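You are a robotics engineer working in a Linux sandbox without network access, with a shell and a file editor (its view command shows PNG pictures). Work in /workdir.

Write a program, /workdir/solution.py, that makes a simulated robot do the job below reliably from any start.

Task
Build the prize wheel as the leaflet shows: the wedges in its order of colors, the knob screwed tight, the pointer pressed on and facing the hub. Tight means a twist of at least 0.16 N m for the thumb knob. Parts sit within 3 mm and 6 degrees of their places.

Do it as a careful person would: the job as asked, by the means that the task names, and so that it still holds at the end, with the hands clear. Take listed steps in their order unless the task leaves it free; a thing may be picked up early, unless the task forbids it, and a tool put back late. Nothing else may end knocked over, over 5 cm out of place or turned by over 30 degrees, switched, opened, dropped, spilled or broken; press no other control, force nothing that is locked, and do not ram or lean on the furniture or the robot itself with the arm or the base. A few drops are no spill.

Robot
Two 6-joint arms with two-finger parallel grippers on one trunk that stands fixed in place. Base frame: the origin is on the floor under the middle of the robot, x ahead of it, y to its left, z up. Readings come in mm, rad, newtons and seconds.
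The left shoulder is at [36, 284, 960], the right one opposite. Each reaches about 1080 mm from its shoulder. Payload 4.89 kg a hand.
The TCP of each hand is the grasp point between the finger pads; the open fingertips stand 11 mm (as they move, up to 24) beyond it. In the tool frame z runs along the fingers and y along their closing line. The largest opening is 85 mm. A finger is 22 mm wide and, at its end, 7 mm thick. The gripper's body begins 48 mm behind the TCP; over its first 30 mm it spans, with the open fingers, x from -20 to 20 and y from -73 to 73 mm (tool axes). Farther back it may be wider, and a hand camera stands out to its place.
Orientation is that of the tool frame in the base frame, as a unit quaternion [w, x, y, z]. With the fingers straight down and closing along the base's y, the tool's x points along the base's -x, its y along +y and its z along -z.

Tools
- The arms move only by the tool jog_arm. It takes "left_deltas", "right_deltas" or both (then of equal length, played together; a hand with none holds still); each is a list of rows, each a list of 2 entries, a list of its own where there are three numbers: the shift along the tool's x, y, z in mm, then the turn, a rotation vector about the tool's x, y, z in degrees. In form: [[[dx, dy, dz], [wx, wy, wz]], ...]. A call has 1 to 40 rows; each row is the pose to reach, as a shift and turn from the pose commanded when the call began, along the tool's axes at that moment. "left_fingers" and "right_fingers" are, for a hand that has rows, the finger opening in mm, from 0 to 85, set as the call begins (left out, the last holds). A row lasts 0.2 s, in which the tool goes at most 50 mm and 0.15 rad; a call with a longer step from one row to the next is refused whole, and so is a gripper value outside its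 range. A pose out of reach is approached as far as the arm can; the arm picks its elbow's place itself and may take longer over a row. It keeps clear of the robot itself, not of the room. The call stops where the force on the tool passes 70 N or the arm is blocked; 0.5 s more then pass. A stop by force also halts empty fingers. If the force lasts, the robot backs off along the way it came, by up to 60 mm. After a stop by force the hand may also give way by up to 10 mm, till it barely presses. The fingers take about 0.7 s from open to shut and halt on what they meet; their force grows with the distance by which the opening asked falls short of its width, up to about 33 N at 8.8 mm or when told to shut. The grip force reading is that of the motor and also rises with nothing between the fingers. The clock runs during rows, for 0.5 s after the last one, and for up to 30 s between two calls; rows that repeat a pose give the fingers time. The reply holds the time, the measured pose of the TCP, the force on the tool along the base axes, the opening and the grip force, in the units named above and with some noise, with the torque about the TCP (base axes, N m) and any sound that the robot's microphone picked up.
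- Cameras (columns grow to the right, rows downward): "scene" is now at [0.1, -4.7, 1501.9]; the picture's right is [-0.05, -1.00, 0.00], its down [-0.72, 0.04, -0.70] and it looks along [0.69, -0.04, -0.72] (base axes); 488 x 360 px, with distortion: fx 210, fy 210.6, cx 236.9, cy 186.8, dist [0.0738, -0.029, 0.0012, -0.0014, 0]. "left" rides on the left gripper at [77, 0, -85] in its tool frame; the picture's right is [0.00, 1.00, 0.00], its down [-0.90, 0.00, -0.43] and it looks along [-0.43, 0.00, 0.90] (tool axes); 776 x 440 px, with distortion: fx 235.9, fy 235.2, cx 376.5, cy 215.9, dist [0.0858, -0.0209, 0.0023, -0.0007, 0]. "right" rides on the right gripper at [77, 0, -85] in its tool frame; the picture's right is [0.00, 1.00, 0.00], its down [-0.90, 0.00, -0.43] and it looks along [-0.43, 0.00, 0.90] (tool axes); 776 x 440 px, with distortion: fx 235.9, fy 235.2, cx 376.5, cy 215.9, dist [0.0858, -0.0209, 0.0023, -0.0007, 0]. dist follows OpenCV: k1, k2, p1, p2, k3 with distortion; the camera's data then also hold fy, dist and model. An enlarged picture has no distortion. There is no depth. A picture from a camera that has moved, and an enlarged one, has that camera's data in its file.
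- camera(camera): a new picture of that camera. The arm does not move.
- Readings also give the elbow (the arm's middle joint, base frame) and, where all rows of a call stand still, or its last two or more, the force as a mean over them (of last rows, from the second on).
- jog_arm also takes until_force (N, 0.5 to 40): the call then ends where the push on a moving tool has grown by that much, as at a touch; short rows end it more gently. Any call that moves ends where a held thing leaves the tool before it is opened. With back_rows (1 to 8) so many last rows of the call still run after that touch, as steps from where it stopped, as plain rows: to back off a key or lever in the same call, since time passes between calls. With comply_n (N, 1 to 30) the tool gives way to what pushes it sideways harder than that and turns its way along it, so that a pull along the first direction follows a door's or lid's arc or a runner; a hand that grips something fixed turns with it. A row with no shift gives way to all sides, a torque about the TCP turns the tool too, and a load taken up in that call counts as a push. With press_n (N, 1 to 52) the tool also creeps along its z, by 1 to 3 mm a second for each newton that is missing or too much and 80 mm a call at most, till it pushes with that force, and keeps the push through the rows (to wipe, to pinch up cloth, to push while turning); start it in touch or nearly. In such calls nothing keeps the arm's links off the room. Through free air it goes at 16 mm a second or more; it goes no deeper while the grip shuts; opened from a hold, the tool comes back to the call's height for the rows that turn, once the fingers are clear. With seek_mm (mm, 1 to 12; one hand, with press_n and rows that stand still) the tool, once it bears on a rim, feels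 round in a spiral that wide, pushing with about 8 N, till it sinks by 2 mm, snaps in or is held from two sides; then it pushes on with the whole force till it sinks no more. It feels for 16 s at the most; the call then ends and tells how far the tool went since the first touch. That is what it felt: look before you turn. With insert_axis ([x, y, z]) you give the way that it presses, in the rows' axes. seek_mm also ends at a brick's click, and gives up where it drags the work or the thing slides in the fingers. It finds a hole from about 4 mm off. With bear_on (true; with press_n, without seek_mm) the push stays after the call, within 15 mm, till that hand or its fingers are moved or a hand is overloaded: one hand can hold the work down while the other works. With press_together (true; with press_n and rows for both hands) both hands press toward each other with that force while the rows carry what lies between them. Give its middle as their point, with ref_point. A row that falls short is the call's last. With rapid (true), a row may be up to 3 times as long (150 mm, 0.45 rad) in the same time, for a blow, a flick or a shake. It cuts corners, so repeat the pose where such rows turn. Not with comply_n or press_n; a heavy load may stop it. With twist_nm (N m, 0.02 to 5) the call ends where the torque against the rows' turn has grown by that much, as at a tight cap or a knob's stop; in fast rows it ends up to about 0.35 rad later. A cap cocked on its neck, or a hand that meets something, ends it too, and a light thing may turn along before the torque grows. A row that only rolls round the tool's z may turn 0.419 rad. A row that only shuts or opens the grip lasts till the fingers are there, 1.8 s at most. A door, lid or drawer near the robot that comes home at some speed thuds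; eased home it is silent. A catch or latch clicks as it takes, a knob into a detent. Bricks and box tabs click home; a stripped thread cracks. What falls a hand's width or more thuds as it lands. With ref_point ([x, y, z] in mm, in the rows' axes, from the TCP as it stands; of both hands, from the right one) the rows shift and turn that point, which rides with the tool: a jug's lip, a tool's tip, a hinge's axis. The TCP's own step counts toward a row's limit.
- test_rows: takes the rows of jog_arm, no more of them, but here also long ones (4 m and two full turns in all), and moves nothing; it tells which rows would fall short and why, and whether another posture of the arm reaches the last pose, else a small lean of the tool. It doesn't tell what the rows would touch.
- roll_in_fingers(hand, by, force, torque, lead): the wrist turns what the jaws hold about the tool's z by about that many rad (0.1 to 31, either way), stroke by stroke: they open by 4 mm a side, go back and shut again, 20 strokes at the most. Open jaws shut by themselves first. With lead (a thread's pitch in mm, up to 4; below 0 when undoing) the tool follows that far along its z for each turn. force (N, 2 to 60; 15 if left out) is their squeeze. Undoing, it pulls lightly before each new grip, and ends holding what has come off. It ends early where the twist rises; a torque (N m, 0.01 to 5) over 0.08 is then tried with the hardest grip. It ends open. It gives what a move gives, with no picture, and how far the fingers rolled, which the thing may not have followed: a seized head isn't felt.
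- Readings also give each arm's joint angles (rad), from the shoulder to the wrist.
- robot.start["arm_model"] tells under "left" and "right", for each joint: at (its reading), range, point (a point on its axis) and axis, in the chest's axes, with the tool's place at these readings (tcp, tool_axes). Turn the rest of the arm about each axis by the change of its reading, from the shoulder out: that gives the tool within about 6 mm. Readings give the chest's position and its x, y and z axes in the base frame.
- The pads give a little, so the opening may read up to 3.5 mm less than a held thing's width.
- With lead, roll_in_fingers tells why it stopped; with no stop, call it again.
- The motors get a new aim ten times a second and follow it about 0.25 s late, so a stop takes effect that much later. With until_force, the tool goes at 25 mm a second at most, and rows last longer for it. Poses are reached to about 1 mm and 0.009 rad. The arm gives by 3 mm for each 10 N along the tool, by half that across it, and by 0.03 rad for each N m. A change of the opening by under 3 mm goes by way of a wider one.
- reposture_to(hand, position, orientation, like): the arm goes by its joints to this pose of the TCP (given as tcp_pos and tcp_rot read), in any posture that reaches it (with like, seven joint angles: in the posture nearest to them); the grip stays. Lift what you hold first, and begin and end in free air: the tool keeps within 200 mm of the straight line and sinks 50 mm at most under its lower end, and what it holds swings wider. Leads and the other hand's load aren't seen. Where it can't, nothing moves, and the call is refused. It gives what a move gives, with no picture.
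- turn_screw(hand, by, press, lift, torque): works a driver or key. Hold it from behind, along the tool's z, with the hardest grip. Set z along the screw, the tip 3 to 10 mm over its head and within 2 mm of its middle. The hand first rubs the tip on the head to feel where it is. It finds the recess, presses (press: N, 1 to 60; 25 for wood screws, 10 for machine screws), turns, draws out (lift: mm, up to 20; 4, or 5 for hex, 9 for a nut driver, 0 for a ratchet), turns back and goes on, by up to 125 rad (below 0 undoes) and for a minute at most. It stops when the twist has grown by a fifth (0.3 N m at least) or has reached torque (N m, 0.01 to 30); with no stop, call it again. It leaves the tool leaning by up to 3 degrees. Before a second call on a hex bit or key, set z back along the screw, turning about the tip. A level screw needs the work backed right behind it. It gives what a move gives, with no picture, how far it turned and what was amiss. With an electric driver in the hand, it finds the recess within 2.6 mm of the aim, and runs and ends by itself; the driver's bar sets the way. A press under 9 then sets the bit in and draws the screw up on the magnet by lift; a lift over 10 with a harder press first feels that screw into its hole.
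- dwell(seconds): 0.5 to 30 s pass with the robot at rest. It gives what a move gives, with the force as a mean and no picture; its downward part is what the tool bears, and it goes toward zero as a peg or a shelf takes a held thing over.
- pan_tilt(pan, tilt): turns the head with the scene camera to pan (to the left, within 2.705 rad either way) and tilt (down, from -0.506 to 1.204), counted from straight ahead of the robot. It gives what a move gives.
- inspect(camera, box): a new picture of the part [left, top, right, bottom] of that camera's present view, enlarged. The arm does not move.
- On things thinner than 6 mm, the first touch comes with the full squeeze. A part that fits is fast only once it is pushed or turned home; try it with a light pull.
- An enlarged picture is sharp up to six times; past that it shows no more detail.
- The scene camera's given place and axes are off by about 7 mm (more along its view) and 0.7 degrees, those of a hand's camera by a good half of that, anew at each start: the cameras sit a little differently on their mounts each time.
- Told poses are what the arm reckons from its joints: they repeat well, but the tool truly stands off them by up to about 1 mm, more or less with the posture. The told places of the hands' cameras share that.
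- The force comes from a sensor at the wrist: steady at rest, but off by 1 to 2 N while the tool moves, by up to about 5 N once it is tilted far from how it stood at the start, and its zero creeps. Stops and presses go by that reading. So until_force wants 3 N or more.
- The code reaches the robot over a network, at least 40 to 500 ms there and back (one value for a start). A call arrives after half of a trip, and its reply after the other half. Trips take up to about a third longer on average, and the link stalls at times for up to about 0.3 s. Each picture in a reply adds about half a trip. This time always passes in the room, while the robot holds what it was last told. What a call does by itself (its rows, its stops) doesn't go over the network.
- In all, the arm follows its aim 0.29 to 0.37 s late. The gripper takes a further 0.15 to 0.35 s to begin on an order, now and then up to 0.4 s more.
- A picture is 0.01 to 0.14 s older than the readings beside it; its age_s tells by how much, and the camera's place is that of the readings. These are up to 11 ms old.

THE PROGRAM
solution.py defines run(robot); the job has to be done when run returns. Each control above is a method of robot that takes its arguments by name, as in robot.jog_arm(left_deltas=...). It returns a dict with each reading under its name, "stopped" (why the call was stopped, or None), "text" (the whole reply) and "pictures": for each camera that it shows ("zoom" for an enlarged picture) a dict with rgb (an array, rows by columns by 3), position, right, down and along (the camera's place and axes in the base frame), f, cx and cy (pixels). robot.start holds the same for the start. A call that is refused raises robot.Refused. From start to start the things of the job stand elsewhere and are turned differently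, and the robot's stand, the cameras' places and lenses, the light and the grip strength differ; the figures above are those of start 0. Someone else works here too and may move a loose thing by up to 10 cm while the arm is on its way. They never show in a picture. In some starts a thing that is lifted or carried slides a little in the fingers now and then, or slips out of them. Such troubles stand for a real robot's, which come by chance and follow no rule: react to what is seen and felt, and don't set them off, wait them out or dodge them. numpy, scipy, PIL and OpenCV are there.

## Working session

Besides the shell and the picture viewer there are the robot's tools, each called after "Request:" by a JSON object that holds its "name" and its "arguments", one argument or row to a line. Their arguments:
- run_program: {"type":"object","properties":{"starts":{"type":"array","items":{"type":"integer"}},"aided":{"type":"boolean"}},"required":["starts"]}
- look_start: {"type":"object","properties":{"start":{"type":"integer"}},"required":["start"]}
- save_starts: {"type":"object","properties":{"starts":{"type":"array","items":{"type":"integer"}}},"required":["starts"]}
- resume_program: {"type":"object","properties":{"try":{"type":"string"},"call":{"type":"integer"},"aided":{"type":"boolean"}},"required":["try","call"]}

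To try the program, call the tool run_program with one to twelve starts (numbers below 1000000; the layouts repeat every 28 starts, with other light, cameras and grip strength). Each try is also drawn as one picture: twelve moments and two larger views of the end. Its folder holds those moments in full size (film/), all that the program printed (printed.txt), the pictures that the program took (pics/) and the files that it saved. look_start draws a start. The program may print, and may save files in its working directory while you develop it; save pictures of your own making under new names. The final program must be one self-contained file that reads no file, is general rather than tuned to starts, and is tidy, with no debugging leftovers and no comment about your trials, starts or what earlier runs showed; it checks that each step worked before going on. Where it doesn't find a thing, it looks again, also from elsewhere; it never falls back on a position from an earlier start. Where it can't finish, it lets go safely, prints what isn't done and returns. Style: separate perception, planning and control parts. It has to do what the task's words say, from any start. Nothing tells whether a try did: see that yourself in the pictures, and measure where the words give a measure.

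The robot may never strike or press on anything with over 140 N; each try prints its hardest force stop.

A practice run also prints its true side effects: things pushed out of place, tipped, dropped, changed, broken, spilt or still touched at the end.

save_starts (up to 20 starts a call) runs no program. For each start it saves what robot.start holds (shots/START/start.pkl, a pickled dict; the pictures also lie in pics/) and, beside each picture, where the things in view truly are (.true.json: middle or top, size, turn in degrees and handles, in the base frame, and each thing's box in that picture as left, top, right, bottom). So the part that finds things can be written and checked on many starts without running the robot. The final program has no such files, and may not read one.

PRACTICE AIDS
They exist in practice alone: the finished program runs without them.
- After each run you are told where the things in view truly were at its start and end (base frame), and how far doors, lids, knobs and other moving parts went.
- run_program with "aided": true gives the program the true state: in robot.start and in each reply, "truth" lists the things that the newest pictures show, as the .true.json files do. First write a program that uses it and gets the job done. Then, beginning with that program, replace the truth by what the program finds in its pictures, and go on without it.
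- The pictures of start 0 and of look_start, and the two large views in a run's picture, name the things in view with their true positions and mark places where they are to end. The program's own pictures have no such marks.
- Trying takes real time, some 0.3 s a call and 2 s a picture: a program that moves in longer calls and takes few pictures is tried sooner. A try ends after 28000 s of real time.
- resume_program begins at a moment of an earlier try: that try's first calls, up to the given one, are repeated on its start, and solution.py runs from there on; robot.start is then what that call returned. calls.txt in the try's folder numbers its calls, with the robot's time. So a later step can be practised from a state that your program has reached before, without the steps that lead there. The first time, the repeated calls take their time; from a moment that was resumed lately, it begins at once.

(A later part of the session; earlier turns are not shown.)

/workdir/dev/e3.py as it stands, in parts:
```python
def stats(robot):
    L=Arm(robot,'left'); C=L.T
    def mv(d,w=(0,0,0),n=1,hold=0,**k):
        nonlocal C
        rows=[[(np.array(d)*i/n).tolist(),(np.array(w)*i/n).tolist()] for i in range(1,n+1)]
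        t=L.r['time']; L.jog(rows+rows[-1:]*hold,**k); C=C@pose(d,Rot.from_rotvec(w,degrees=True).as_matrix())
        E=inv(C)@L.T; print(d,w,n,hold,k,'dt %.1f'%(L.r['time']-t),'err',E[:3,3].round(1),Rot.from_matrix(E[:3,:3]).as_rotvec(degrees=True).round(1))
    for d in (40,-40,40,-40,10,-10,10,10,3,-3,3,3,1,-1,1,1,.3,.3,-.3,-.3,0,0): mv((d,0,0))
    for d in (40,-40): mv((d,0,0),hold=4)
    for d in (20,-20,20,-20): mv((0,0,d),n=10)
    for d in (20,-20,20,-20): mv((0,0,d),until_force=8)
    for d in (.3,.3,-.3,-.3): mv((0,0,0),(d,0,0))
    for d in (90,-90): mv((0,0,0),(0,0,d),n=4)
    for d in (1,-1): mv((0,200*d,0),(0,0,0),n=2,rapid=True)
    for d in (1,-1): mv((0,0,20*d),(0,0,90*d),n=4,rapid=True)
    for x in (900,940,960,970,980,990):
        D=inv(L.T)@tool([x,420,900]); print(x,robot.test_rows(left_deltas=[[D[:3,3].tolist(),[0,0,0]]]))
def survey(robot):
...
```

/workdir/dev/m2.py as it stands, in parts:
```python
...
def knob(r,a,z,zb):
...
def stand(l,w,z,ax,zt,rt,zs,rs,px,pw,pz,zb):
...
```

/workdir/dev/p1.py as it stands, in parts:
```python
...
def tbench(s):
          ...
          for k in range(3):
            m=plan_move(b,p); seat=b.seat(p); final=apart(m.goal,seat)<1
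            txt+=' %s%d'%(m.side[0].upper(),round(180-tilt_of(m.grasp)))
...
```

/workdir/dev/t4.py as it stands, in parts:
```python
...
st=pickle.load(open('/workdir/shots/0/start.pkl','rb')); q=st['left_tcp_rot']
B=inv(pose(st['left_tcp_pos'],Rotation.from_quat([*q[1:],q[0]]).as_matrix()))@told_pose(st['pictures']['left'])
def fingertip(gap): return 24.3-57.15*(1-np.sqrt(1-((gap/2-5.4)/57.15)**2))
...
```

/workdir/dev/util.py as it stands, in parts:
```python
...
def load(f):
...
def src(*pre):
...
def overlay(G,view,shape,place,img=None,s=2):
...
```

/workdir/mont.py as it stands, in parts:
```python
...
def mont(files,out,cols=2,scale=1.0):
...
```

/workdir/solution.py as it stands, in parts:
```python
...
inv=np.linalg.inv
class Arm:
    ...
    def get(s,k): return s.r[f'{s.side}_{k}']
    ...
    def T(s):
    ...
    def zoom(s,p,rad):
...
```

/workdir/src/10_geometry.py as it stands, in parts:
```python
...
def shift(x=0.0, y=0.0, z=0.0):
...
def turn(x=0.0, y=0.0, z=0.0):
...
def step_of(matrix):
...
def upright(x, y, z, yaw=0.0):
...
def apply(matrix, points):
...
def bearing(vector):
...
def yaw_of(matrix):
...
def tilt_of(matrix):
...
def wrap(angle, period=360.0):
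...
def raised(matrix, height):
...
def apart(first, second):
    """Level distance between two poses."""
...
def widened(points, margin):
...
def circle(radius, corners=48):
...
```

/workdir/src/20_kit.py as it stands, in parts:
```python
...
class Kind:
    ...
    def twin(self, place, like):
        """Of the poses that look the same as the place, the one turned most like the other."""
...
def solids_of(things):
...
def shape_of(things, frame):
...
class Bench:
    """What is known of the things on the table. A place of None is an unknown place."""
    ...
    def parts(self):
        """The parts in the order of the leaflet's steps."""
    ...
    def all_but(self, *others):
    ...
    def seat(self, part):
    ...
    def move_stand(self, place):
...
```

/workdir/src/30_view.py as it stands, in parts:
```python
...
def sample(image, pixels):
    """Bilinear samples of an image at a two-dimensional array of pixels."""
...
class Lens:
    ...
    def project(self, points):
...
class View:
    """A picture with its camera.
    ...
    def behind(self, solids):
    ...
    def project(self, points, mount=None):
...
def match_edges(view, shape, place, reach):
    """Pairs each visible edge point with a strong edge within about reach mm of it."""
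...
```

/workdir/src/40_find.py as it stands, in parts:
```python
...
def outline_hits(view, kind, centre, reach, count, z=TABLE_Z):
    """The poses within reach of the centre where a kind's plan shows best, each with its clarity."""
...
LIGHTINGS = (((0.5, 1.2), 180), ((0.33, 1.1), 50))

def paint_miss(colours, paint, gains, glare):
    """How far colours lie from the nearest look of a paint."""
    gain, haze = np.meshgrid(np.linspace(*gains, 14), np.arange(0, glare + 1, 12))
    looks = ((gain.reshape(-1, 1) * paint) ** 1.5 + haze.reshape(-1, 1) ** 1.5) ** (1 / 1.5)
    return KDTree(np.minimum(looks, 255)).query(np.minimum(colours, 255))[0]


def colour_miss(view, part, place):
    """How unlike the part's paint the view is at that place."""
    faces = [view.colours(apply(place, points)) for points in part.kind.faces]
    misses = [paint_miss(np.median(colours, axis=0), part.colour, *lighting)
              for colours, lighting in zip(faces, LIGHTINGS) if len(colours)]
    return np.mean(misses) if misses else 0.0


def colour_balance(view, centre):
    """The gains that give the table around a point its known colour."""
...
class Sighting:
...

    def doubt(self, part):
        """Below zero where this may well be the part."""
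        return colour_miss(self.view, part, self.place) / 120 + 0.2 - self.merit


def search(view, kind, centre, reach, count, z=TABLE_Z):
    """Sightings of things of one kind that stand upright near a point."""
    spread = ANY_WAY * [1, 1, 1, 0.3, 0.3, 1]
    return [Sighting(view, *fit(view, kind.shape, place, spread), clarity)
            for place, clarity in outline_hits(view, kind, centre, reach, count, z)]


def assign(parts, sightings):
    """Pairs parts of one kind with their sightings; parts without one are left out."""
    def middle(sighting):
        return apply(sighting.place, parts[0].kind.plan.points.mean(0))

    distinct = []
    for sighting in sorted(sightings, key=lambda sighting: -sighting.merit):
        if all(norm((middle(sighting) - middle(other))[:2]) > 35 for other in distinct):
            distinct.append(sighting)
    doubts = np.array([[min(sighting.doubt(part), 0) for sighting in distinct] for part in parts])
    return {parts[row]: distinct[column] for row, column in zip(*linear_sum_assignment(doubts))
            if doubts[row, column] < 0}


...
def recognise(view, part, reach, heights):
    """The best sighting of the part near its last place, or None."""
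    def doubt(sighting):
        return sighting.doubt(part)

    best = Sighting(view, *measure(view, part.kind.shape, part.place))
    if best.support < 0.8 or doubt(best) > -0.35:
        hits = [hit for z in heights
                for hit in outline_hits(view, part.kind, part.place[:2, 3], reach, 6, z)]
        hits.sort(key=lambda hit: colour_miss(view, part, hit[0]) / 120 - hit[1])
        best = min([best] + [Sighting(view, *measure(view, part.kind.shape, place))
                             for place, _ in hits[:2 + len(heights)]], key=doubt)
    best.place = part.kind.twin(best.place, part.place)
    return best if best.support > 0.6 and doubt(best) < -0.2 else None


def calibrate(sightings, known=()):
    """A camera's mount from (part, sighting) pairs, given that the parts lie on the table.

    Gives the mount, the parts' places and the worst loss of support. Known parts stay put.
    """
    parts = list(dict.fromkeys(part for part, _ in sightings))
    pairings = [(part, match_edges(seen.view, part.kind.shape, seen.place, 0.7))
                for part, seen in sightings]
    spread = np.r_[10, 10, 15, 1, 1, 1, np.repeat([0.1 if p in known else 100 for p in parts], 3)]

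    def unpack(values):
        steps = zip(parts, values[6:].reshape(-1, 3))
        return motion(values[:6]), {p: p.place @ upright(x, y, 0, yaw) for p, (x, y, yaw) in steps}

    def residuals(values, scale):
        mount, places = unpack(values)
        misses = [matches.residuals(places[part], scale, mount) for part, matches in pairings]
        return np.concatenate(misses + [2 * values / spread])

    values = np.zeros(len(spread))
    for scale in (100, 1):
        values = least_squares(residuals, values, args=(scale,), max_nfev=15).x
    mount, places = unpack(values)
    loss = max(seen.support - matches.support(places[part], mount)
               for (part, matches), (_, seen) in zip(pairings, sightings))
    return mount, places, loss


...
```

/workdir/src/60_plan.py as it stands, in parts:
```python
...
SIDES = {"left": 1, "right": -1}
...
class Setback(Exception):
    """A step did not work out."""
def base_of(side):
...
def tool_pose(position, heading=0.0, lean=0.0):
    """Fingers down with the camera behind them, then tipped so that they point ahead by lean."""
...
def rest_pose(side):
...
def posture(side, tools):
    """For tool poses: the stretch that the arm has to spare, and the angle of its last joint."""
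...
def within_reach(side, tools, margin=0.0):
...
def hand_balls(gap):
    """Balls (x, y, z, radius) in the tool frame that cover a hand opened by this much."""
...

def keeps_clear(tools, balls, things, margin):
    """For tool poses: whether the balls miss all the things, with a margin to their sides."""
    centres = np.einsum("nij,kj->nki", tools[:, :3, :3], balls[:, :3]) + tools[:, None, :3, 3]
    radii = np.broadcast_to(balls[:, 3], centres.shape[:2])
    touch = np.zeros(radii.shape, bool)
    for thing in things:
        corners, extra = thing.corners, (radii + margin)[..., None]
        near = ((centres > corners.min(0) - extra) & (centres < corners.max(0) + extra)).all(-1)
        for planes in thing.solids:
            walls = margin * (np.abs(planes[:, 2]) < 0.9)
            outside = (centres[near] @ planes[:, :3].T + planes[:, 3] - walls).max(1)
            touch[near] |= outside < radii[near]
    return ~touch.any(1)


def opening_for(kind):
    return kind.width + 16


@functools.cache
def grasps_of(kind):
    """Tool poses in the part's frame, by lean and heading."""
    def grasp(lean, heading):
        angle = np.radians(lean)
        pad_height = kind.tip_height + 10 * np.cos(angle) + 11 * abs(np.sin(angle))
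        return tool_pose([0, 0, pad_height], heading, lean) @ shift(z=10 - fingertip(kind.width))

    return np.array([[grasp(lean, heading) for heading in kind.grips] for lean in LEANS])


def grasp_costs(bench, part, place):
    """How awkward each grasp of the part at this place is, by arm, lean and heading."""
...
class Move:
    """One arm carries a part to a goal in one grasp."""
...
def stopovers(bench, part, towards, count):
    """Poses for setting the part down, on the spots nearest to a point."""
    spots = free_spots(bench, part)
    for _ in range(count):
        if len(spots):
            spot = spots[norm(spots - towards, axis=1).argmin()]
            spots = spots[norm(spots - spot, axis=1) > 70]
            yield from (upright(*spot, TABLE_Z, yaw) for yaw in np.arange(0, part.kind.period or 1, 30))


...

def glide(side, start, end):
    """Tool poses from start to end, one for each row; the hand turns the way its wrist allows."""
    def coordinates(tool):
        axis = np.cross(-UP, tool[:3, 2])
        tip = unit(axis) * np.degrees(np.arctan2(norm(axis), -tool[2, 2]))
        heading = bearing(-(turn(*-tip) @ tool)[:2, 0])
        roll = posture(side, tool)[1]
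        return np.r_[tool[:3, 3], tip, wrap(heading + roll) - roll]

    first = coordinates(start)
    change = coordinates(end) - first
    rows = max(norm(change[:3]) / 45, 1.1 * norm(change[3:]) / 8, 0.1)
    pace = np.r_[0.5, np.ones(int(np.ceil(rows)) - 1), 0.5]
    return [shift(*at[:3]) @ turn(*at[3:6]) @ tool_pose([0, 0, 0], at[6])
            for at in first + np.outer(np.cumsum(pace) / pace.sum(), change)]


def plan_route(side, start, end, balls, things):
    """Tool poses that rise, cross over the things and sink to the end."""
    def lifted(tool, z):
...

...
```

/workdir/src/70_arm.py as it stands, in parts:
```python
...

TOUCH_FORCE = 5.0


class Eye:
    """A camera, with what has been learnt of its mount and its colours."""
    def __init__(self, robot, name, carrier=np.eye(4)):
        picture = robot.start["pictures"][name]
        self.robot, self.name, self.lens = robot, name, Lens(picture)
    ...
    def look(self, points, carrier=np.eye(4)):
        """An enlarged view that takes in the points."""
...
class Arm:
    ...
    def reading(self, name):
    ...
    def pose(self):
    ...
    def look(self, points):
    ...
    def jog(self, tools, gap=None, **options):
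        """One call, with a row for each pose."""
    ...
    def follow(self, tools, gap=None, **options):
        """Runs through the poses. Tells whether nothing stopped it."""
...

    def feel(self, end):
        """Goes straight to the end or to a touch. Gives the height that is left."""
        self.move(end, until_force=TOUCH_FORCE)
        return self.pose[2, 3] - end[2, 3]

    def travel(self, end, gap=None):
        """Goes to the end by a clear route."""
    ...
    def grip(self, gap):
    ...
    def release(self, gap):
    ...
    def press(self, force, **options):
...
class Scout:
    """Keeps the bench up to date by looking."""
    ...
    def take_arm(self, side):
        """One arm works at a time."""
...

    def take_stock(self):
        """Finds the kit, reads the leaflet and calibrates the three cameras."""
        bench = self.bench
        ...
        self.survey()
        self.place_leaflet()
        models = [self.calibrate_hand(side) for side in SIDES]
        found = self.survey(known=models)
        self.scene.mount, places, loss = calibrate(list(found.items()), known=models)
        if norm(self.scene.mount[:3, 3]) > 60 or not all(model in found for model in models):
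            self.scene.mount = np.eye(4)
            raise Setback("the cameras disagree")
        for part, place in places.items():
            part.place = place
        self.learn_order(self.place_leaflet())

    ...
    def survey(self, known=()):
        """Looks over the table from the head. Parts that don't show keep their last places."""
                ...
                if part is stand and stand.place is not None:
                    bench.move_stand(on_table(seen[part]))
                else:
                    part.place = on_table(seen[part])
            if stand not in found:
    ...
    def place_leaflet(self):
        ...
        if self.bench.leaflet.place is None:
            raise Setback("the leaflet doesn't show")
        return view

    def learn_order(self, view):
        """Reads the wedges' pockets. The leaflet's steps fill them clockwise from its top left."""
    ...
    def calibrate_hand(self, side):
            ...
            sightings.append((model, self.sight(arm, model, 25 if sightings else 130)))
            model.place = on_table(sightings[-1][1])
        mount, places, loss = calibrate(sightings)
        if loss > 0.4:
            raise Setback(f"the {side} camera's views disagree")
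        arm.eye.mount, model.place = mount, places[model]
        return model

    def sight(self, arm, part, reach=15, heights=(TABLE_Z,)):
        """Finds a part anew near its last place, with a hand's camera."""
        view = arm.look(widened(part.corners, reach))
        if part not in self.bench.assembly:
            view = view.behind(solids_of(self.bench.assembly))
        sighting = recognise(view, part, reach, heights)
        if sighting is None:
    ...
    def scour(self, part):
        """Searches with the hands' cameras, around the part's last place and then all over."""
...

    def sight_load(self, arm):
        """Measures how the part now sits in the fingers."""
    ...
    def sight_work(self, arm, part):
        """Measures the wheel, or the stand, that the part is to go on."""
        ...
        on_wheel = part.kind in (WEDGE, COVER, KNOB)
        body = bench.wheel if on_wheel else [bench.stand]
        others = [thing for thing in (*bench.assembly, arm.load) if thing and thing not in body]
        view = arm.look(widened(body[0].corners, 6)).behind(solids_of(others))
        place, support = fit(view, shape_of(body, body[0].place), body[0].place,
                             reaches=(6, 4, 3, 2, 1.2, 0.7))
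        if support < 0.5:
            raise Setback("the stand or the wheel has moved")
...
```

```bash
cd /workdir && python3 - <<'E'
def edit(p,*pairs):
    s=open(p).read()
    for a,b in pairs:
        assert s.count(a)==1,(p,a,s.count(a)); s=s.replace(a,b)
    open(p,'w').write(s)
edit('src/40_find.py',
('''    def doubt(self, part):
        """Below zero where this may well be the part."""
        return colour_miss(self.view, part, self.place) / 120 + 0.2 - self.merit
''','''    def doubt(self, part):
        """Below zero where this may well be the part."""
        return colour_doubt(self.view, part, self.place) + 0.2 - self.merit

    def on_table(self, kind):
        """The place, slid along the line of sight till it stands on the table."""
        middle = kind.plan.points.mean(0)
        eye, seen = self.view.pose[:3, 3], apply(self.place, middle)
        point = eye + (seen - eye) * (TABLE_Z + middle[2] - eye[2]) / (seen[2] - eye[2])
        return upright(*point, yaw_of(self.place)) @ shift(*-middle)
'''),
('''def colour_miss(view, part, place):
    """How unlike the part's paint the view is at that place."""
    faces = [view.colours(apply(place, points)) for points in part.kind.faces]
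    misses = [paint_miss(np.median(colours, axis=0), part.colour, *lighting)
              for colours, lighting in zip(faces, LIGHTINGS) if len(colours)]
    return np.mean(misses) if misses else 0.0
''','''def colour_doubt(view, part, place):
    """How unlike the part's paint the view is at that place, and how much more like a rival's."""
    faces = [view.colours(apply(place, points)) for points in part.kind.faces]
    paints = [part.colour, *(WEDGE_COLOURS.values() if part.kind is WEDGE else ())]
    misses = [[paint_miss(np.median(colours, axis=0), paint, *lighting) for paint in paints]
              for colours, lighting in zip(faces, LIGHTINGS) if len(colours)]
    if not misses:
        return 0.1
    misses = np.mean(misses, axis=0)
    return misses[0] / 150 + (misses[0] - misses.min()) / 30
'''),
('''def paint_miss(colours, paint, gains, glare):
    """How far colours lie from the nearest look of a paint."""
    gain, haze = np.meshgrid(np.linspace(*gains, 14), np.arange(0, glare + 1, 12))
    looks = ((gain.reshape(-1, 1) * paint) ** 1.5 + haze.reshape(-1, 1) ** 1.5) ** (1 / 1.5)
    return KDTree(np.minimum(looks, 255)).query(np.minimum(colours, 255))[0]
''','''@functools.cache
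def looks_of(paint, gains, glare):
    gain, haze = np.meshgrid(np.linspace(*gains, 14), np.arange(0, glare + 1, 12))
    looks = ((gain.reshape(-1, 1) * paint) ** 1.5 + haze.reshape(-1, 1) ** 1.5) ** (1 / 1.5)
    return KDTree(np.minimum(looks, 255))


def paint_miss(colours, paint, gains, glare):
    """How far colours lie from the nearest look of a paint."""
    return looks_of(paint, gains, glare).query(np.minimum(colours, 255))[0]
'''),
("return apply(sighting.place, parts[0].kind.plan.points.mean(0))","return apply(sighting.on_table(kind), kind.plan.points.mean(0))"),
("    distinct = []\n","    kind, distinct = parts[0].kind, []\n"),
("norm((middle(sighting) - middle(other))[:2])","norm(middle(sighting) - middle(other))"),
("colour_miss(view, part, hit[0]) / 120 - hit[1]","colour_doubt(view, part, hit[0]) - hit[1]"),
("match_edges(seen.view, part.kind.shape, seen.place, 0.7))\n                for part, seen in sightings]",
 "match_edges(seen.view, part.kind.shape,\n                                   part.kind.twin(seen.place, part.place), 0.7))\n                for part, seen in sightings]"),
("in zip(pairings, sightings))","in zip(pairings, sightings) if part in (known or parts))"),
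('''def calibrate(''','''def recognise_group(view, group):
    """The pose and support of the first of several things that move as one."""
    base, shape = group[0], shape_of(group, group[0].place)

    def doubt(place):
        change = place @ inv(base.place)
        return (sum(colour_doubt(view, thing, change @ thing.place) for thing in group[1:])
                + abs(yaw_of(change)) / 1000)

    hits = outline_hits(view, base.kind, base.place[:2, 3], 110, 1, base.place[2, 3])
    guesses = [min((place @ turn(z=angle) for angle in np.arange(0, 360, base.kind.period)), key=doubt)
               for place in [base.place] + [place for place, _ in hits]]
    best = fit(view, shape, guesses[0], reaches=(5, 3, 2, 1.2, 0.7))
    for guess in guesses[1:]:
        if norm(step_of(inv(best[0]) @ guess)) > 2:
            other = fit(view, shape, guess)
            best = other if other[1] > best[1] + 0.2 else best
    return best


def calibrate('''))
edit('src/60_plan.py',
('''def keeps_clear(''','''def load_balls(kind, hold):
    """Points in the tool frame, as balls, that cover a held part."""
    points = np.vstack([kind.corners * [scale, scale, 1] for scale in (1, 0.6, 0.2)])
    return np.c_[apply(hold, points), np.ones(len(points))]


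def keeps_clear('''),
('''    return kind.width + 16
''','''    return kind.width + 16


def hover_for(kind):
    """How far over a grasp the hand stops to look."""
    return kind.height - kind.tip_height + 25
'''),
("for yaw in np.arange(0, part.kind.period or 1, 30))","for yaw in range(0, 360, 30))"),
('''def glide(side, start, end):
    """Tool poses from start to end, one for each row; the hand turns the way its wrist allows."""''',
'''def plan_set_down(bench, side, part, hold):
    """A free place near by for a part that is held already."""
    balls = hand_balls(opening_for(part.kind))
    for place in sorted(stopovers(bench, part, part.place[:2, 3], 12),
                        key=lambda place: norm(step_of(inv(part.place) @ place))):
        tools = np.array([raised(place @ inv(hold), height) for height in (0, 100)])
        if within_reach(side, tools, 5).all() and keeps_clear(tools, balls, bench.all_but(part), 7).all():
            return place
    raise Setback("there is no room to set it down")


def plan_stroke(bench, knob):
    """The grasp from which an arm can turn the knob farthest clockwise."""
    strokes = []
    for side, by_lean in zip(SIDES, grasp_costs(bench, knob, knob.place)):
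        for grasps, costs in zip(grasps_of(KNOB), by_lean):
            clockwise = np.argsort(posture(side, knob.place @ grasps)[1])
            for able, run in itertools.groupby(clockwise, np.isfinite(costs).take):
                first, *rest = run
                if able and rest:
                    angle = SECTOR * len(rest)
                    strokes.append(Move(side, grasps[first], knob.place @ turn(z=-angle),
                                        costs[rest].max() - angle / 5))
    if not strokes:
        raise Setback("no arm can turn it")
    return min(strokes, key=lambda stroke: stroke.cost)


def plan_lookout(bench, side, point, distance, swivel=0, lean=0):
    """A pose that points the hand at a point from a distance, leaning by as much more as it must."""
    heading, balls = bearing(point - base_of(side)), hand_balls(85)
    for back, more in itertools.product((0, 40, 80, 160), range(0, 55 - lean, 5)):
        tool = tool_pose(point, heading, lean + more) @ shift(z=-distance - back) @ turn(z=swivel)
        tools = np.array([raised(tool, height) for height in (-15, 0, 40)])
        if within_reach(side, tools, 5).all() and keeps_clear(tools, balls, bench.all_but(), 30).all():
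            return tool
    raise Setback("no hand can look there")


def glide(side, start, end, stride=45):
    """Tool poses from start to end, one for each row; the hand turns the way its wrist allows."""'''),
("norm(change[:3]) / 45","norm(change[:3]) / stride"),
('''def plan_route(''','''def helix(tool, axis, angle, stride):
    """Tool poses that follow a knob through a clockwise angle on its thread."""
    angles = np.linspace(0, angle, int(np.ceil(abs(angle) / stride)) + 1)[1:]
    return [axis @ upright(0, 0, -THREAD_PITCH * at / 360, -at) @ inv(axis) @ tool for at in angles]


def plan_route('''))
edit('src/70_arm.py',
("TOUCH_FORCE = 5.0\n","TOUCH_FORCE = 5.0\nPATCHES = np.array([[830, 460], [830, 0], [830, -460]])    # together all that the arms reach\nPATCH_SIZE = (700, 580)\n"),
('''    def feel(self, end):
        """Goes straight to the end or to a touch. Gives the height that is left."""
        self.move(end, until_force=TOUCH_FORCE)
        return self.pose[2, 3] - end[2, 3]
''','''    def lower(self, end, stride=5.0, beyond=0.0):
        """Sinks to the end, or that much beyond, unless it touches. Gives the height that is left."""
        self.follow(glide(self.side, self.aim, raised(end, -beyond), stride), until_force=TOUCH_FORCE)
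        return self.pose[2, 3] - end[2, 3]
'''),
("if norm(self.scene.mount[:3, 3]) > 60 or not all(model in found for model in models):\n            self.scene.mount = np.eye(4)\n            raise Setback(\"the cameras disagree\")\n","if loss > 0.4:\n            raise Setback(\"the cameras disagree\")\n        self.scene.mount = mount\n"),
("        self.scene.mount, places, loss = calibrate(","        if not all(model in found for model in models):\n            raise Setback(\"a part has gone out of sight\")\n        mount, places, loss = calibrate("),
("self.learn_order(self.place_leaflet())","self.place_leaflet()\n        self.learn_order()"),
("def learn_order(self, view)","def learn_order(self)"),
("leaflet doesn't show\")\n        return view\n","leaflet doesn't show\")\n"),
("bench.move_stand(on_table(seen[part]))","bench.move_stand(seen[part].on_table(STAND))"),
("part.place = on_table(seen[part])","part.place = seen[part].on_table(part.kind)"),
("on_table(sightings[-1][1])","sightings[-1][1].on_table(model.kind)"),
('''        view = arm.look(widened(part.corners, reach))
        if part not in self.bench.assembly:
            view = view.behind(solids_of(self.bench.assembly))
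''','''        view = arm.look(widened(part.corners, reach)).behind(solids_of(self.bench.assembly))
'''),
('''        body = bench.wheel if on_wheel else [bench.stand]
        others = [thing for thing in (*bench.assembly, arm.load) if thing and thing not in body]
        view = arm.look(widened(body[0].corners, 6)).behind(solids_of(others))
        place, support = fit(view, shape_of(body, body[0].place), body[0].place,
                             reaches=(6, 4, 3, 2, 1.2, 0.7))
''','''        group = bench.wheel if on_wheel else [bench.stand]
        others = [thing for thing in (*bench.assembly, part) if thing not in group]
        view = arm.look(widened(group[0].corners, 6)).behind(solids_of(others))
        place, support = recognise_group(view, group)
'''))
E
cat > src/80_build.py <<'E'
ATTEMPTS = 6
KNOB_TWIST = 0.28       # N m; safely over the 0.16 that counts as tight
THREAD_LENGTH = 7.5     # the knob's way down from where its thread takes


class Builder:
    """Carries out the leaflet's steps."""

    def __init__(self, robot):
        self.troubles = (Setback, robot.Refused)
        self.bench = Bench()
        self.scout = Scout(robot, self.bench)

    def build(self):
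        try:
            self.persist("kit", self.scout.take_stock)
            for part in self.bench.loose:
                self.persist(part.name, functools.partial(self.install, part),
                             functools.partial(self.regroup, part))
                print(f"Fitted: {part.name}")
        except self.troubles as trouble:
            print(f"Giving up: {trouble}")
        self.withdraw()
        missing = ", ".join(part.name for part in self.bench.loose)
        print(f"Not fitted: {missing}" if missing else "The prize wheel is complete.")

    def persist(self, subject, step, recover=None):
        for attempt in range(ATTEMPTS):
            try:
                if attempt and recover:
                    recover()
                return step()
            except self.troubles as trouble:
                print(f"Trouble with the {subject}: {trouble}")
        raise Setback(f"{ATTEMPTS} attempts with the {subject} failed")

    def regroup(self, part):
        """Empties the hands and finds out where everything is now."""
        for arm in self.scout.arms.values():
            self.empty(arm)
        self.scout.survey()
        self.scout.scour(part)

    def withdraw(self):
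        for arm in self.scout.arms.values():
            try:
                self.empty(arm)
                arm.travel(rest_pose(arm.side), 85)
            except self.troubles as trouble:
                print(f"The {arm.side} hand could not withdraw: {trouble}")

    def empty(self, arm):
        if arm.load and not self.is_on(arm.load):
            self.set_down(arm, plan_set_down(self.bench, arm.side, arm.load, arm.hold))
        elif arm.reading("grasp_force") > 2:
            arm.release(min(arm.gap + 14, 85))

    def install(self, part):
        if part.place is None:
            self.scout.scour(part)
        if not self.is_on(part):
            arm, goal = self.fetch(part)
            self.insert(arm, part, goal)
            if part.kind is POINTER:
                self.press_home(arm)
            self.let_go(arm, part)
        if not self.is_on(part):
            raise Setback("it doesn't sit right")
        if part.kind is KNOB:
            self.screw(part)
        part.place, part.fitted = self.bench.seat(part) @ turn(z=self.offset(part)[5]), True

    def offset(self, part):
        """The part's shift and turn from its seat."""
        return step_of(inv(part.kind.twin(self.bench.seat(part), part.place)) @ part.place)

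    def is_on(self, part):
        """Whether the part sits in its place; for the knob, whether it sits on its thread."""
        offset = self.offset(part)
        if part.kind is KNOB:
            offset[[2, 5]] = max(offset[2] - THREAD_LENGTH, 0), 0
        return norm(offset[:2]) < 2.5 and abs(offset[2]) < 2 and norm(offset[3:]) < 4

    def approach(self, part, plan):
        """Brings an open hand round the part, looking first. Gives the arm and the planned move."""
        hover = hover_for(part.kind)
        for _ in range(3):
            move, expected = plan(self.bench, part), part.place
            arm = self.scout.take_arm(move.side)
            arm.travel(raised(expected @ move.grasp, hover), opening_for(part.kind))
            self.scout.sight(arm, part)
            if norm(step_of(inv(expected) @ part.place)) < 5:
                arm.move(raised(part.place @ move.grasp, hover - 18))
                if arm.lower(part.place @ move.grasp) > 2:
                    raise Setback("the fingers met something")
                return arm, move
        raise Setback("it doesn't stay put")

    def fetch(self, part):
        """Picks the part up in a grasp that serves at its seat. Gives the arm and the goal."""
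        for _ in range(3):
            arm, move = self.approach(part, plan_move)
            arm.load, arm.hold = part, inv(move.grasp)
            arm.grip(0)
            if not arm.move(raised(arm.aim, 12), until_force=10):
                arm.release(opening_for(part.kind))
                raise Setback("it doesn't lift freely")
            if apart(move.goal, self.bench.seat(part)) < 1:
                return arm, move.goal
            self.set_down(arm, move.goal)
        raise Setback("no grasp gets it to its seat")

    def set_down(self, arm, goal):
        arm.travel(raised(goal @ inv(arm.hold), 20))
        arm.lower(goal @ inv(arm.hold), stride=3, beyond=5)
        self.let_go(arm, arm.load)

    def let_go(self, arm, part):
        """Opens, rises and looks where the part has stayed."""
        arm.release(opening_for(part.kind))
        arm.move(raised(arm.aim, hover_for(part.kind)))
        self.scout.sight(arm, part)

    def insert(self, arm, part, goal):
        """Lines the held part up over its seat by eye, and slides it down by feel."""
        def home():
            return part.kind.twin(self.bench.seat(part), goal) @ inv(arm.hold)

        for _ in range(4):
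            expected = home()
            arm.travel(raised(expected, max(part.kind.entry + 18, 38)))
            self.scout.sight_load(arm)
            if part.kind is not DISC:   # which hides the stand
                self.scout.sight_work(arm, part)
            if norm(step_of(inv(expected) @ home())) < 6:
                arm.move(raised(home(), max(part.kind.entry + 5, 14)))
                if self.slide_down(arm, home()[2, 3] + THREAD_LENGTH * (part.kind is KNOB)):
                    return
        raise Setback("it doesn't go down to its seat")

    def slide_down(self, arm, z):
        """Lowers the tool to a height, feeling round where it catches. Tells whether it got there."""
        for seeks in range(3):
            if seeks:
                arm.press(8, seek_mm=3)
            if arm.lower(raised(arm.aim, z - arm.aim[2, 3]), stride=3, beyond=2.5) < 1.8:
                return True
        return False

    def press_home(self, arm):
        """Presses the pointer on and tries it with a light pull."""
        seated = arm.aim
        arm.press(20)
        arm.move(seated)
        if arm.follow(glide(arm.side, seated, raised(seated, 2.5), 0.5), until_force=3):
            raise Setback("it came off at a light pull")
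        arm.move(seated)

    def screw(self, knob):
        for _ in range(8):
            self.run_down(knob)
            if self.tighten(knob):
                if self.offset(knob)[2] > 2.5:
                    raise Setback("it binds before it is down")
                return
        raise Setback("it doesn't get tight")

    def run_down(self, knob):
        """Turns the knob in long strokes with a light grip, till it resists or should be down."""
        arm, stroke = self.approach(knob, plan_stroke)
        angle = SECTOR * (round(-yaw_of(inv(knob.place) @ stroke.goal) / SECTOR) % 8)
        stride = 23 if tilt_of(stroke.grasp) > 178 else 12
        while True:
            start = arm.aim
            arm.grip(KNOB.width - 4)
            free = arm.follow(helix(start, knob.place, angle, stride), rapid=True, twist_nm=0.1)
            sunk = THREAD_PITCH * angle / 360 * free
            knob.place = raised(knob.place, -sunk)
            if not free or self.offset(knob)[2] < -1:
                break
            arm.grip(opening_for(KNOB))
            arm.follow([raised(tool, -sunk) for tool in helix(arm.aim, knob.place, -angle, stride)],
                       rapid=True)
        knob.place = raised(knob.place, max(-self.offset(knob)[2], 0))
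        self.let_go(arm, knob)

    def tighten(self, knob):
        """Turns on in small steps with the hardest grip. Tells whether the twist was reached."""
        def twist():
            readings = []
            for _ in range(2):
                arm.jog([arm.aim] * 2)
                readings.append(arm.reading("wrist_torque")[2])
            return np.mean(readings)

        arm, _ = self.approach(knob, plan_stroke)
        idle, reached = twist(), 0.0
        arm.grip(0)
        for tool in helix(arm.aim, knob.place, 45, 3):
            arm.jog([tool] * 2)
            if arm.reading("wrist_torque")[2] - idle > KNOB_TWIST:
                reached = twist() - idle
                if reached > KNOB_TWIST:
                    print(f"The knob took a twist of {reached:.2f} N m")
                    break
        self.let_go(arm, knob)
        return reached > KNOB_TWIST


def run(robot):
    Builder(robot).build()
E
cat > dev/hook.py <<'E'


# ---------------- development hook ----------------
import pickle, time, traceback, sys, base64, zlib
np.set_printoptions(precision=1, suppress=True, linewidth=200)
_OFF = {'stand': -20, 'wedge': 24.5, 'pointer': 17}
_T = {}; _N = [0]; _LOG = []; _B = []
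_print = print
def log(*a): _LOG.append(' '.join(str(x) for x in a))
def print(*a): log('##', *a); (None if str(a[0]).startswith(('Fitted', 'Leaflet')) else _print(_N[0], *a))
def _flush(): open('log.txt', 'w').write('\n'.join(_LOG) + '\n')
def _true(part):
    for n, t in _T.items():
        if part.name in n and 'centre' in t:
            P = upright(*t['centre'][:2], t['foot_top_z'][0], t['yaw']) @ shift(_OFF.get(n.split()[1], 0))
            return 'err %s tilt %s' % (step_of(inv(part.kind.twin(P, part.place)) @ part.place), t.get('tilt'))
    return ''
def _p(M): return '%s y%.1f t%.1f' % (M[:3, 3], yaw_of(M), tilt_of(M))
class _Robot:
    def __init__(s, r): s.r = r; s.start = dict(r.start); s.Refused = r.Refused
    def __getattr__(s, name):
        def call(**k):
            r = getattr(s.r, name)(**k); _N[0] += 1
            tr = r.get('truth')
            if tr: _T.update({t['name']: t for t in (tr['things'] if isinstance(tr, dict) else tr)})
            if name == 'jog_arm':
                d = 'left' if 'left_deltas' in k else 'right'
                log('  %d %.0fs %s n%d' % (_N[0], r['time'], d[0], len(k[d + '_deltas'])), ' '.join('%s=%s' % (a.split('_')[a.endswith('fingers')], b) for a, b in k.items() if 'deltas' not in a and 'axis' not in a),
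                    np.array(r[d + '_tcp_pos']), 'F', np.array(r[d + '_wrist_force']), 'Mz', r[d + '_wrist_torque'][2], 'g', r[d + '_finger_gap'], r[d + '_grasp_force'], 'j6 %.0f' % np.degrees(r[d + '_joint angles'][-1]), r.get('heard') or '', (r['stopped'] or '')[:90])
            return r
        return call
def _draw(view, shape, place, tag):
    img = np.ascontiguousarray(view.image[:, :, ::-1]).astype(np.uint8); m = match_edges(view, shape, place, 0.7)
    if len(m.points):
        ok = m.found & (np.abs(m.misses(place)) < max(1, .5 * m.px_per_mm))
        for p, o in zip(view.project(apply(place, m.points)), ok): cv2.circle(img, tuple(np.round(p * 8).astype(int).tolist()), 10, (255, 255, 0) if o else (255, 0, 255), -1, cv2.LINE_AA, 3)
    cv2.imwrite('o%03d_%s.jpg' % (_N[0], tag.replace(' ', '_')), img)
def _wrap(owner, name, after):
    old = owner[name] if isinstance(owner, dict) else getattr(owner, name)
    def new(*a, **k):
        t = time.process_time(); r = old(*a, **k); after(r, time.process_time() - t, *a); return r
    owner.__setitem__(name, new) if isinstance(owner, dict) else setattr(owner, name, new)
def _a_rec(r, t, view, part, *a):
    if r is None: log(_N[0], 'sight', part.name, 'NONE %.1fs' % t, _p(part.place), _true(part)); _draw(view, part.kind.shape, part.place, 'none_' + part.name); return
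    q = copy.copy(part); q.place = r.place; free = fit(view, part.kind.shape, r.place, ANY_WAY, (1.2, .7))[0]
    log(_N[0], 'sight', part.name, _p(r.place), 'sup %.2f col %.2f' % (r.support, colour_doubt(view, part, r.place)), 'moved', step_of(inv(part.place) @ r.place), 'free', step_of(inv(r.place) @ free)[2:5], _true(q), '%.1fs' % t); _draw(view, part.kind.shape, r.place, part.name)
def _a_grp(r, t, view, group):
    q = copy.copy(group[0]); q.place = r[0]
    log(_N[0], 'group', q.name, _p(r[0]), 'sup %.2f' % r[1], 'moved', (r[0] - group[0].place)[:2, 3], _true(q), '%.1fs' % t); _draw(view, shape_of(group, group[0].place), r[0], 'group')
def _a_mea(r, t, view, shape, exp):
    if sys._getframe(2).f_code.co_name == 'sight_load':
        free = fit(view, shape, r[0], ANY_WAY, (1.2, .7))[0]
        log(_N[0], 'load', step_of(inv(exp) @ r[0]), 'sup %.2f' % r[1], 'free', step_of(inv(exp) @ free)); _draw(view, shape, r[0], 'load')
def _a_cal(r, t, *a): log('calib', np.round(step_of(r[0]), 2).tolist(), 'loss %.2f %.1fs' % (r[2], t))
def _a_sur(r, t, sc, *a):
    log('survey %.1fs' % t, 'missing', [p.name for p in sc.bench.loose if p not in r])
    for p, s in r.items(): log('   ', p.name, _p(p.place), 'sup %.2f merit %.2f doubt %.2f' % (s.support, s.merit, s.doubt(p)), _true(p))
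def _state(*a):
    b = _B[0]; B = b.bench
    st = dict(parts={p.name: (p.place, p.fitted, B.pockets.get(p)) for p in [B.leaflet, B.stand] + B.parts}, area=cv2.convexHull(np.float32(B.area))[:, 0].astype(float), order=[w.name for w in B.wedges], n=_N[0],
              eyes={e.name: {k: (v.__dict__ if k == 'lens' else v) for k, v in e.__dict__.items() if k != 'robot'} for e in [b.scout.scene] + [x.eye for x in b.scout.arms.values()]})
    pickle.dump(st, open('state%03d.pkl' % _N[0], 'wb')); log('STATE', _N[0]); _flush()
def _a_stock(r, t, sc):
    log('stock', 'leaflet', _p(sc.bench.leaflet.place), 'bal', sc.scene.balance, [a.eye.balance for a in sc.arms.values()])
    for p in sc.bench.all_but(sc.bench.leaflet): log('   ', p.name, _p(p.place), _true(p))
    _state()
def _a_plan(r, t, b, part): log('plan', part.name, r.side, 'lean %.0f head %.0f cost %.0f' % (180 - tilt_of(r.grasp), bearing(-r.grasp[:2, 0]), r.cost), _p(r.goal), '%.1fs' % t)
G = globals()
for _n, _f in (('recognise', _a_rec), ('recognise_group', _a_grp), ('measure', _a_mea), ('calibrate', _a_cal), ('plan_move', _a_plan), ('plan_stroke', _a_plan)): _wrap(G, _n, _f)
_wrap(Scout, 'survey', _a_sur); _wrap(Scout, 'take_stock', _a_stock); _wrap(Builder, 'install', _state)
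RESUME = None
def extra(b): pass
def run(robot):
    R = _Robot(robot); t0 = time.time()
    if RESUME:
        st = pickle.loads(zlib.decompress(base64.b64decode(RESUME))); _N[0] = st['n']
        R.start = dict(R.dwell(seconds=0.5)); R.start['pictures'] = {n: R.camera(camera=n)['pictures'][n] for n in st['eyes']}
    b = Builder(R); _B.append(b)
    if RESUME:
        B = b.bench; B.area = st['area']; B.wedges.sort(key=lambda w: st['order'].index(w.name))
        for p in [B.leaflet, B.stand] + B.parts:
            p.place, p.fitted, k = st['parts'][p.name]
            if k is not None: B.pockets[p] = k
        for e in [b.scout.scene] + [x.eye for x in b.scout.arms.values()]: e.mount, e.balance = st['eyes'][e.name]['mount'], st['eyes'][e.name]['balance']
        b.scout.take_stock = lambda: None
    try: extra(b); b.build()
    except Exception: print(traceback.format_exc()[-900:])
    finally: _print('calls', _N[0], 'cpu %.0f wall %.0f' % (time.process_time(), time.time() - t0)); _flush()
E
cat > build.py <<'E'
"""python3 build.py [final | dev [state.pkl] [extra.py]]"""
import sys,glob,base64,zlib
s=''.join(open(f).read() for f in sorted(glob.glob('/workdir/src/*.py')))
if sys.argv[1]=='dev':
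    s+=open('/workdir/dev/hook.py').read()
    for a in sys.argv[2:]:
        s+='\nRESUME = %r\n'%base64.b64encode(zlib.compress(open(a,'rb').read())) if a.endswith('.pkl') else open(a).read()
open('/workdir/solution.py','w').write(s); compile(s,'solution.py','exec'); print(s.count('\n'),'lines')
E
cat > dev/edit.py <<'E'
def edit(p,*pairs):
    p='/workdir/'+p; s=open(p).read()
    for a,b in pairs:
        assert s.count(a)==1,(p,a,s.count(a)); s=s.replace(a,b)
    open(p,'w').write(s)
E
python3 build.py dev && python3 -m pyflakes solution.py; cat > dev/s1.py <<'E'
from p1 import *
exec(src('30','40','70'))
class FakeScout(Scout):
    def __init__(s,st): s.bench=Bench(); s.f=iter(sorted(glob.glob(f'/workdir/runs/008_start{st}/pics/*zoom.png'))[:3]); s.bal=colour_balance(View(load(f'/workdir/shots/{st}/pics/000_scene')),[850,-50])
    def park(s): pass
    def patch(s,c): return View(load(next(s.f)),balance=s.bal),c
for st in (20,3):
    S=FakeScout(st); t0=time.time(); found=S.survey(); T={p.name:p for p in tbench(st).all_but()}; print(st,len(found),time.time()-t0)
    known=[S.bench.disc,S.bench.wedges[1]]
    for p in known: p.place=T[p.name].place
    t0=time.time(); m,pl,loss=calibrate(list(found.items()),known); print(step_of(m),loss,time.time()-t0)
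    for p,s in found.items(): print(p.name,(p.place-T[p.name].place)[:2,3],(pl[p]-T[p.name].place)[:2,3],'%.0f %.2f %.2f'%(wrap(yaw_of(pl[p])-yaw_of(T[p.name].place),p.kind.period or 1),s.merit,s.doubt(p)))
E
cd dev && python3 s1.py
```

```text
1661 lines
20 14 24.325667142868042
[ 2.9 13.9  9.2 -0.2 -0.6  0.6] 0.11892712550607282 1.7292494773864746
stand [ 31.8 -12.3] [ 3.1 -1.4] -0 0.67 -0.37
disc [0. 0.] [0. 0.] -0 0.40 -0.10
collar [20.  -5.9] [ 1.1 -2.7] -0 0.87 -0.67
red wedge [ 33.2 -23.3] [ 1.6 -1.2] 0 0.70 -0.44
orange wedge [0. 0.] [-0. -0.] 0 0.52 -0.04
yellow wedge [ 38.6 -30.9] [ 1.5 -1.9] -1 0.65 -0.39
green wedge [ 39.1 -22.4] [ 2.2 -2.1] 0 0.82 -0.57
blue wedge [ 41.2 -25.6] [ 3.  -1.5] 0 0.77 -0.55
purple wedge [ 28.  -25.7] [ 0.2 -2.1] 0 0.56 -0.10
white wedge [ 30.1 -20.3] [ 0.7 -1.8] -1 0.65 -0.43
black wedge [ 25.5 -15.2] [ 0.9 -1.2] -0 0.76 -0.52
hub cover [20.6 -6.5] [ 0.8 -1.9] -0 0.87 -0.59
knob [17.1 -4.9] [ 0.3 -2.8] -3 0.65 -0.36
pointer [22.  -3.6] [ 2.3 -1.7] 1 0.58 -0.32
3 14 25.052441596984863
[ -6.9  -6.3 -10.5  -0.1   0.7  -0.4] 0.011832829808660739 1.779364824295044
stand [ -2.6 -29.5] [  1.6 -39.4] -180 0.53 -0.23
disc [0. 0.] [-0. -0.] 0 0.50 -0.20
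collar [-1.2  6.8] [1.6 0.5] 0 0.87 -0.67
red wedge [-6.2 12.7] [ 0.4 -0.1] 0 0.72 -0.45
orange wedge [0. 0.] [0. 0.] -0 0.67 -0.18
yellow wedge [-6.5 15.2] [-0.4 -1.1] -1 0.60 -0.10
green wedge [-6.8 13.1] [0.7 1.7] -1 0.75 -0.42
blue wedge [-10.3  14.3] [-0.2 -0.5] -0 0.80 -0.55
purple wedge [-4.7 10.7] [0.7 0.1] -0 0.77 -0.52
white wedge [-1.9  7.9] [1.5 0.4] -0 0.76 -0.56
black wedge [-167.4  -70.6] [-163.3  -86.7] 122 0.39 -0.08
hub cover [-0.5  5.9] [1.7 0.8] 0 0.83 -0.61
knob [1.  3.9] [ 1.  -0.3] 3 0.63 -0.33
pointer [-0.6  4.8] [1.4 1.2] -0 0.64 -0.38
python3.13: No module named pyflakes
```

```bash
cd /workdir && wc -l src/*.py dev/hook.py && cd dev && cat > s2.py <<'E'
from p1 import *
exec(src('30','40'))
ims=[]
for st in (14,18,20,3):
    bal=colour_balance(View(load(f'/workdir/shots/{st}/pics/000_scene')),[850,-50]); F=sorted(glob.glob(f'/workdir/runs/008_start{st}/pics/*zoom.png'))
    v=View(load(F[1]),balance=bal); b=tbench(st)
    for s in search(v,STAND,[830,0],330,1):
        pts=STAND.shape.points[STAND.shape.points[:,2]>25]
        e=cv2.dilate(norm(np.dstack(v.slopes),axis=2),np.ones((3,3)))
        print(st,round(wrap(yaw_of(s.place)-yaw_of(b.stand.place))),'%.2f'%s.support,sample(e,v.project(apply(s.place,pts))[None]).mean())
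        c=v.project(apply(s.place,[[20,0,20]]))[0]*2; im=overlay(globals(),v,STAND.shape,s.place); ims.append(cv2.getRectSubPix(im,(440,280),tuple(map(float,c))))
    v=View(load(F[2]),balance=bal)
    for s in search(v,WEDGE,[830,-460],330,8):
        w=min(b.wedges,key=lambda w:apart(w.place,s.place))
        if st in (3,20): print('  ',w.name,'%.2f'%s.merit,[np.median(v.colours(apply(s.place,f)),0).round() for f in WEDGE.faces],'%.2f'%colour_doubt(v,w,s.place))
mont(ims,'/tmp/m.png',4,1)
E
python3 s2.py
```

```text
  185 src/10_geometry.py
  216 src/20_kit.py
  181 src/30_view.py
  237 src/40_find.py
  274 src/60_plan.py
  269 src/70_arm.py
  211 src/80_build.py
   88 dev/hook.py
 1661 total
14 -180 0.77 6.2576957
14 0 0.90 66.30829
18 -180 0.72 7.8551826
18 0 0.88 50.138832
20 0 0.80 45.03059
20 180 0.56 6.480647
   green wedge 0.82 [array([ 80., 189., 111.]), array([36., 95., 45.])] 0.04
   blue wedge 0.77 [array([ 95., 142., 256.]), array([ 35.,  62., 118.])] 0.02
   black wedge 0.74 [array([80., 86., 92.]), array([22., 22., 23.])] 0.03
   white wedge 0.65 [array([308., 319., 326.]), array([174., 183., 175.])] 0.02
   yellow wedge 0.65 [array([320., 309., 195.]), array([158., 123.,  14.])] 0.07
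   red wedge 0.70 [array([279., 161., 174.]), array([129.,  29.,  25.])] 0.07
   purple wedge 0.56 [array([271., 269., 332.]), array([60., 37., 92.])] 0.26
   orange wedge 0.52 [array([321., 299., 286.]), array([171.,  64.,  18.])] 0.28
3 -180 0.68 3.7718506
3 0 0.66 32.469612
   blue wedge 0.80 [array([ 91., 154., 293.]), array([ 37.,  78., 155.])] 0.05
   purple wedge 0.77 [array([207., 160., 302.]), array([ 94.,  61., 149.])] 0.06
   green wedge 0.67 [array([ 94., 239., 129.]), array([ 38., 132.,  62.])] 0.11
   red wedge 0.72 [array([343., 175., 174.]), array([171.,  36.,  26.])] 0.06
   orange wedge 0.67 [array([424., 302., 241.]), array([210.,  77.,   7.])] 0.29
   yellow wedge 0.60 [array([446., 446., 351.]), array([204., 155.,   7.])] 0.30
   white wedge 0.59 [array([382., 408., 414.]), array([241., 258., 248.])] 0.04
   black wedge 0.67 [array([261., 286., 298.]), array([29., 32., 28.])] 0.65
```

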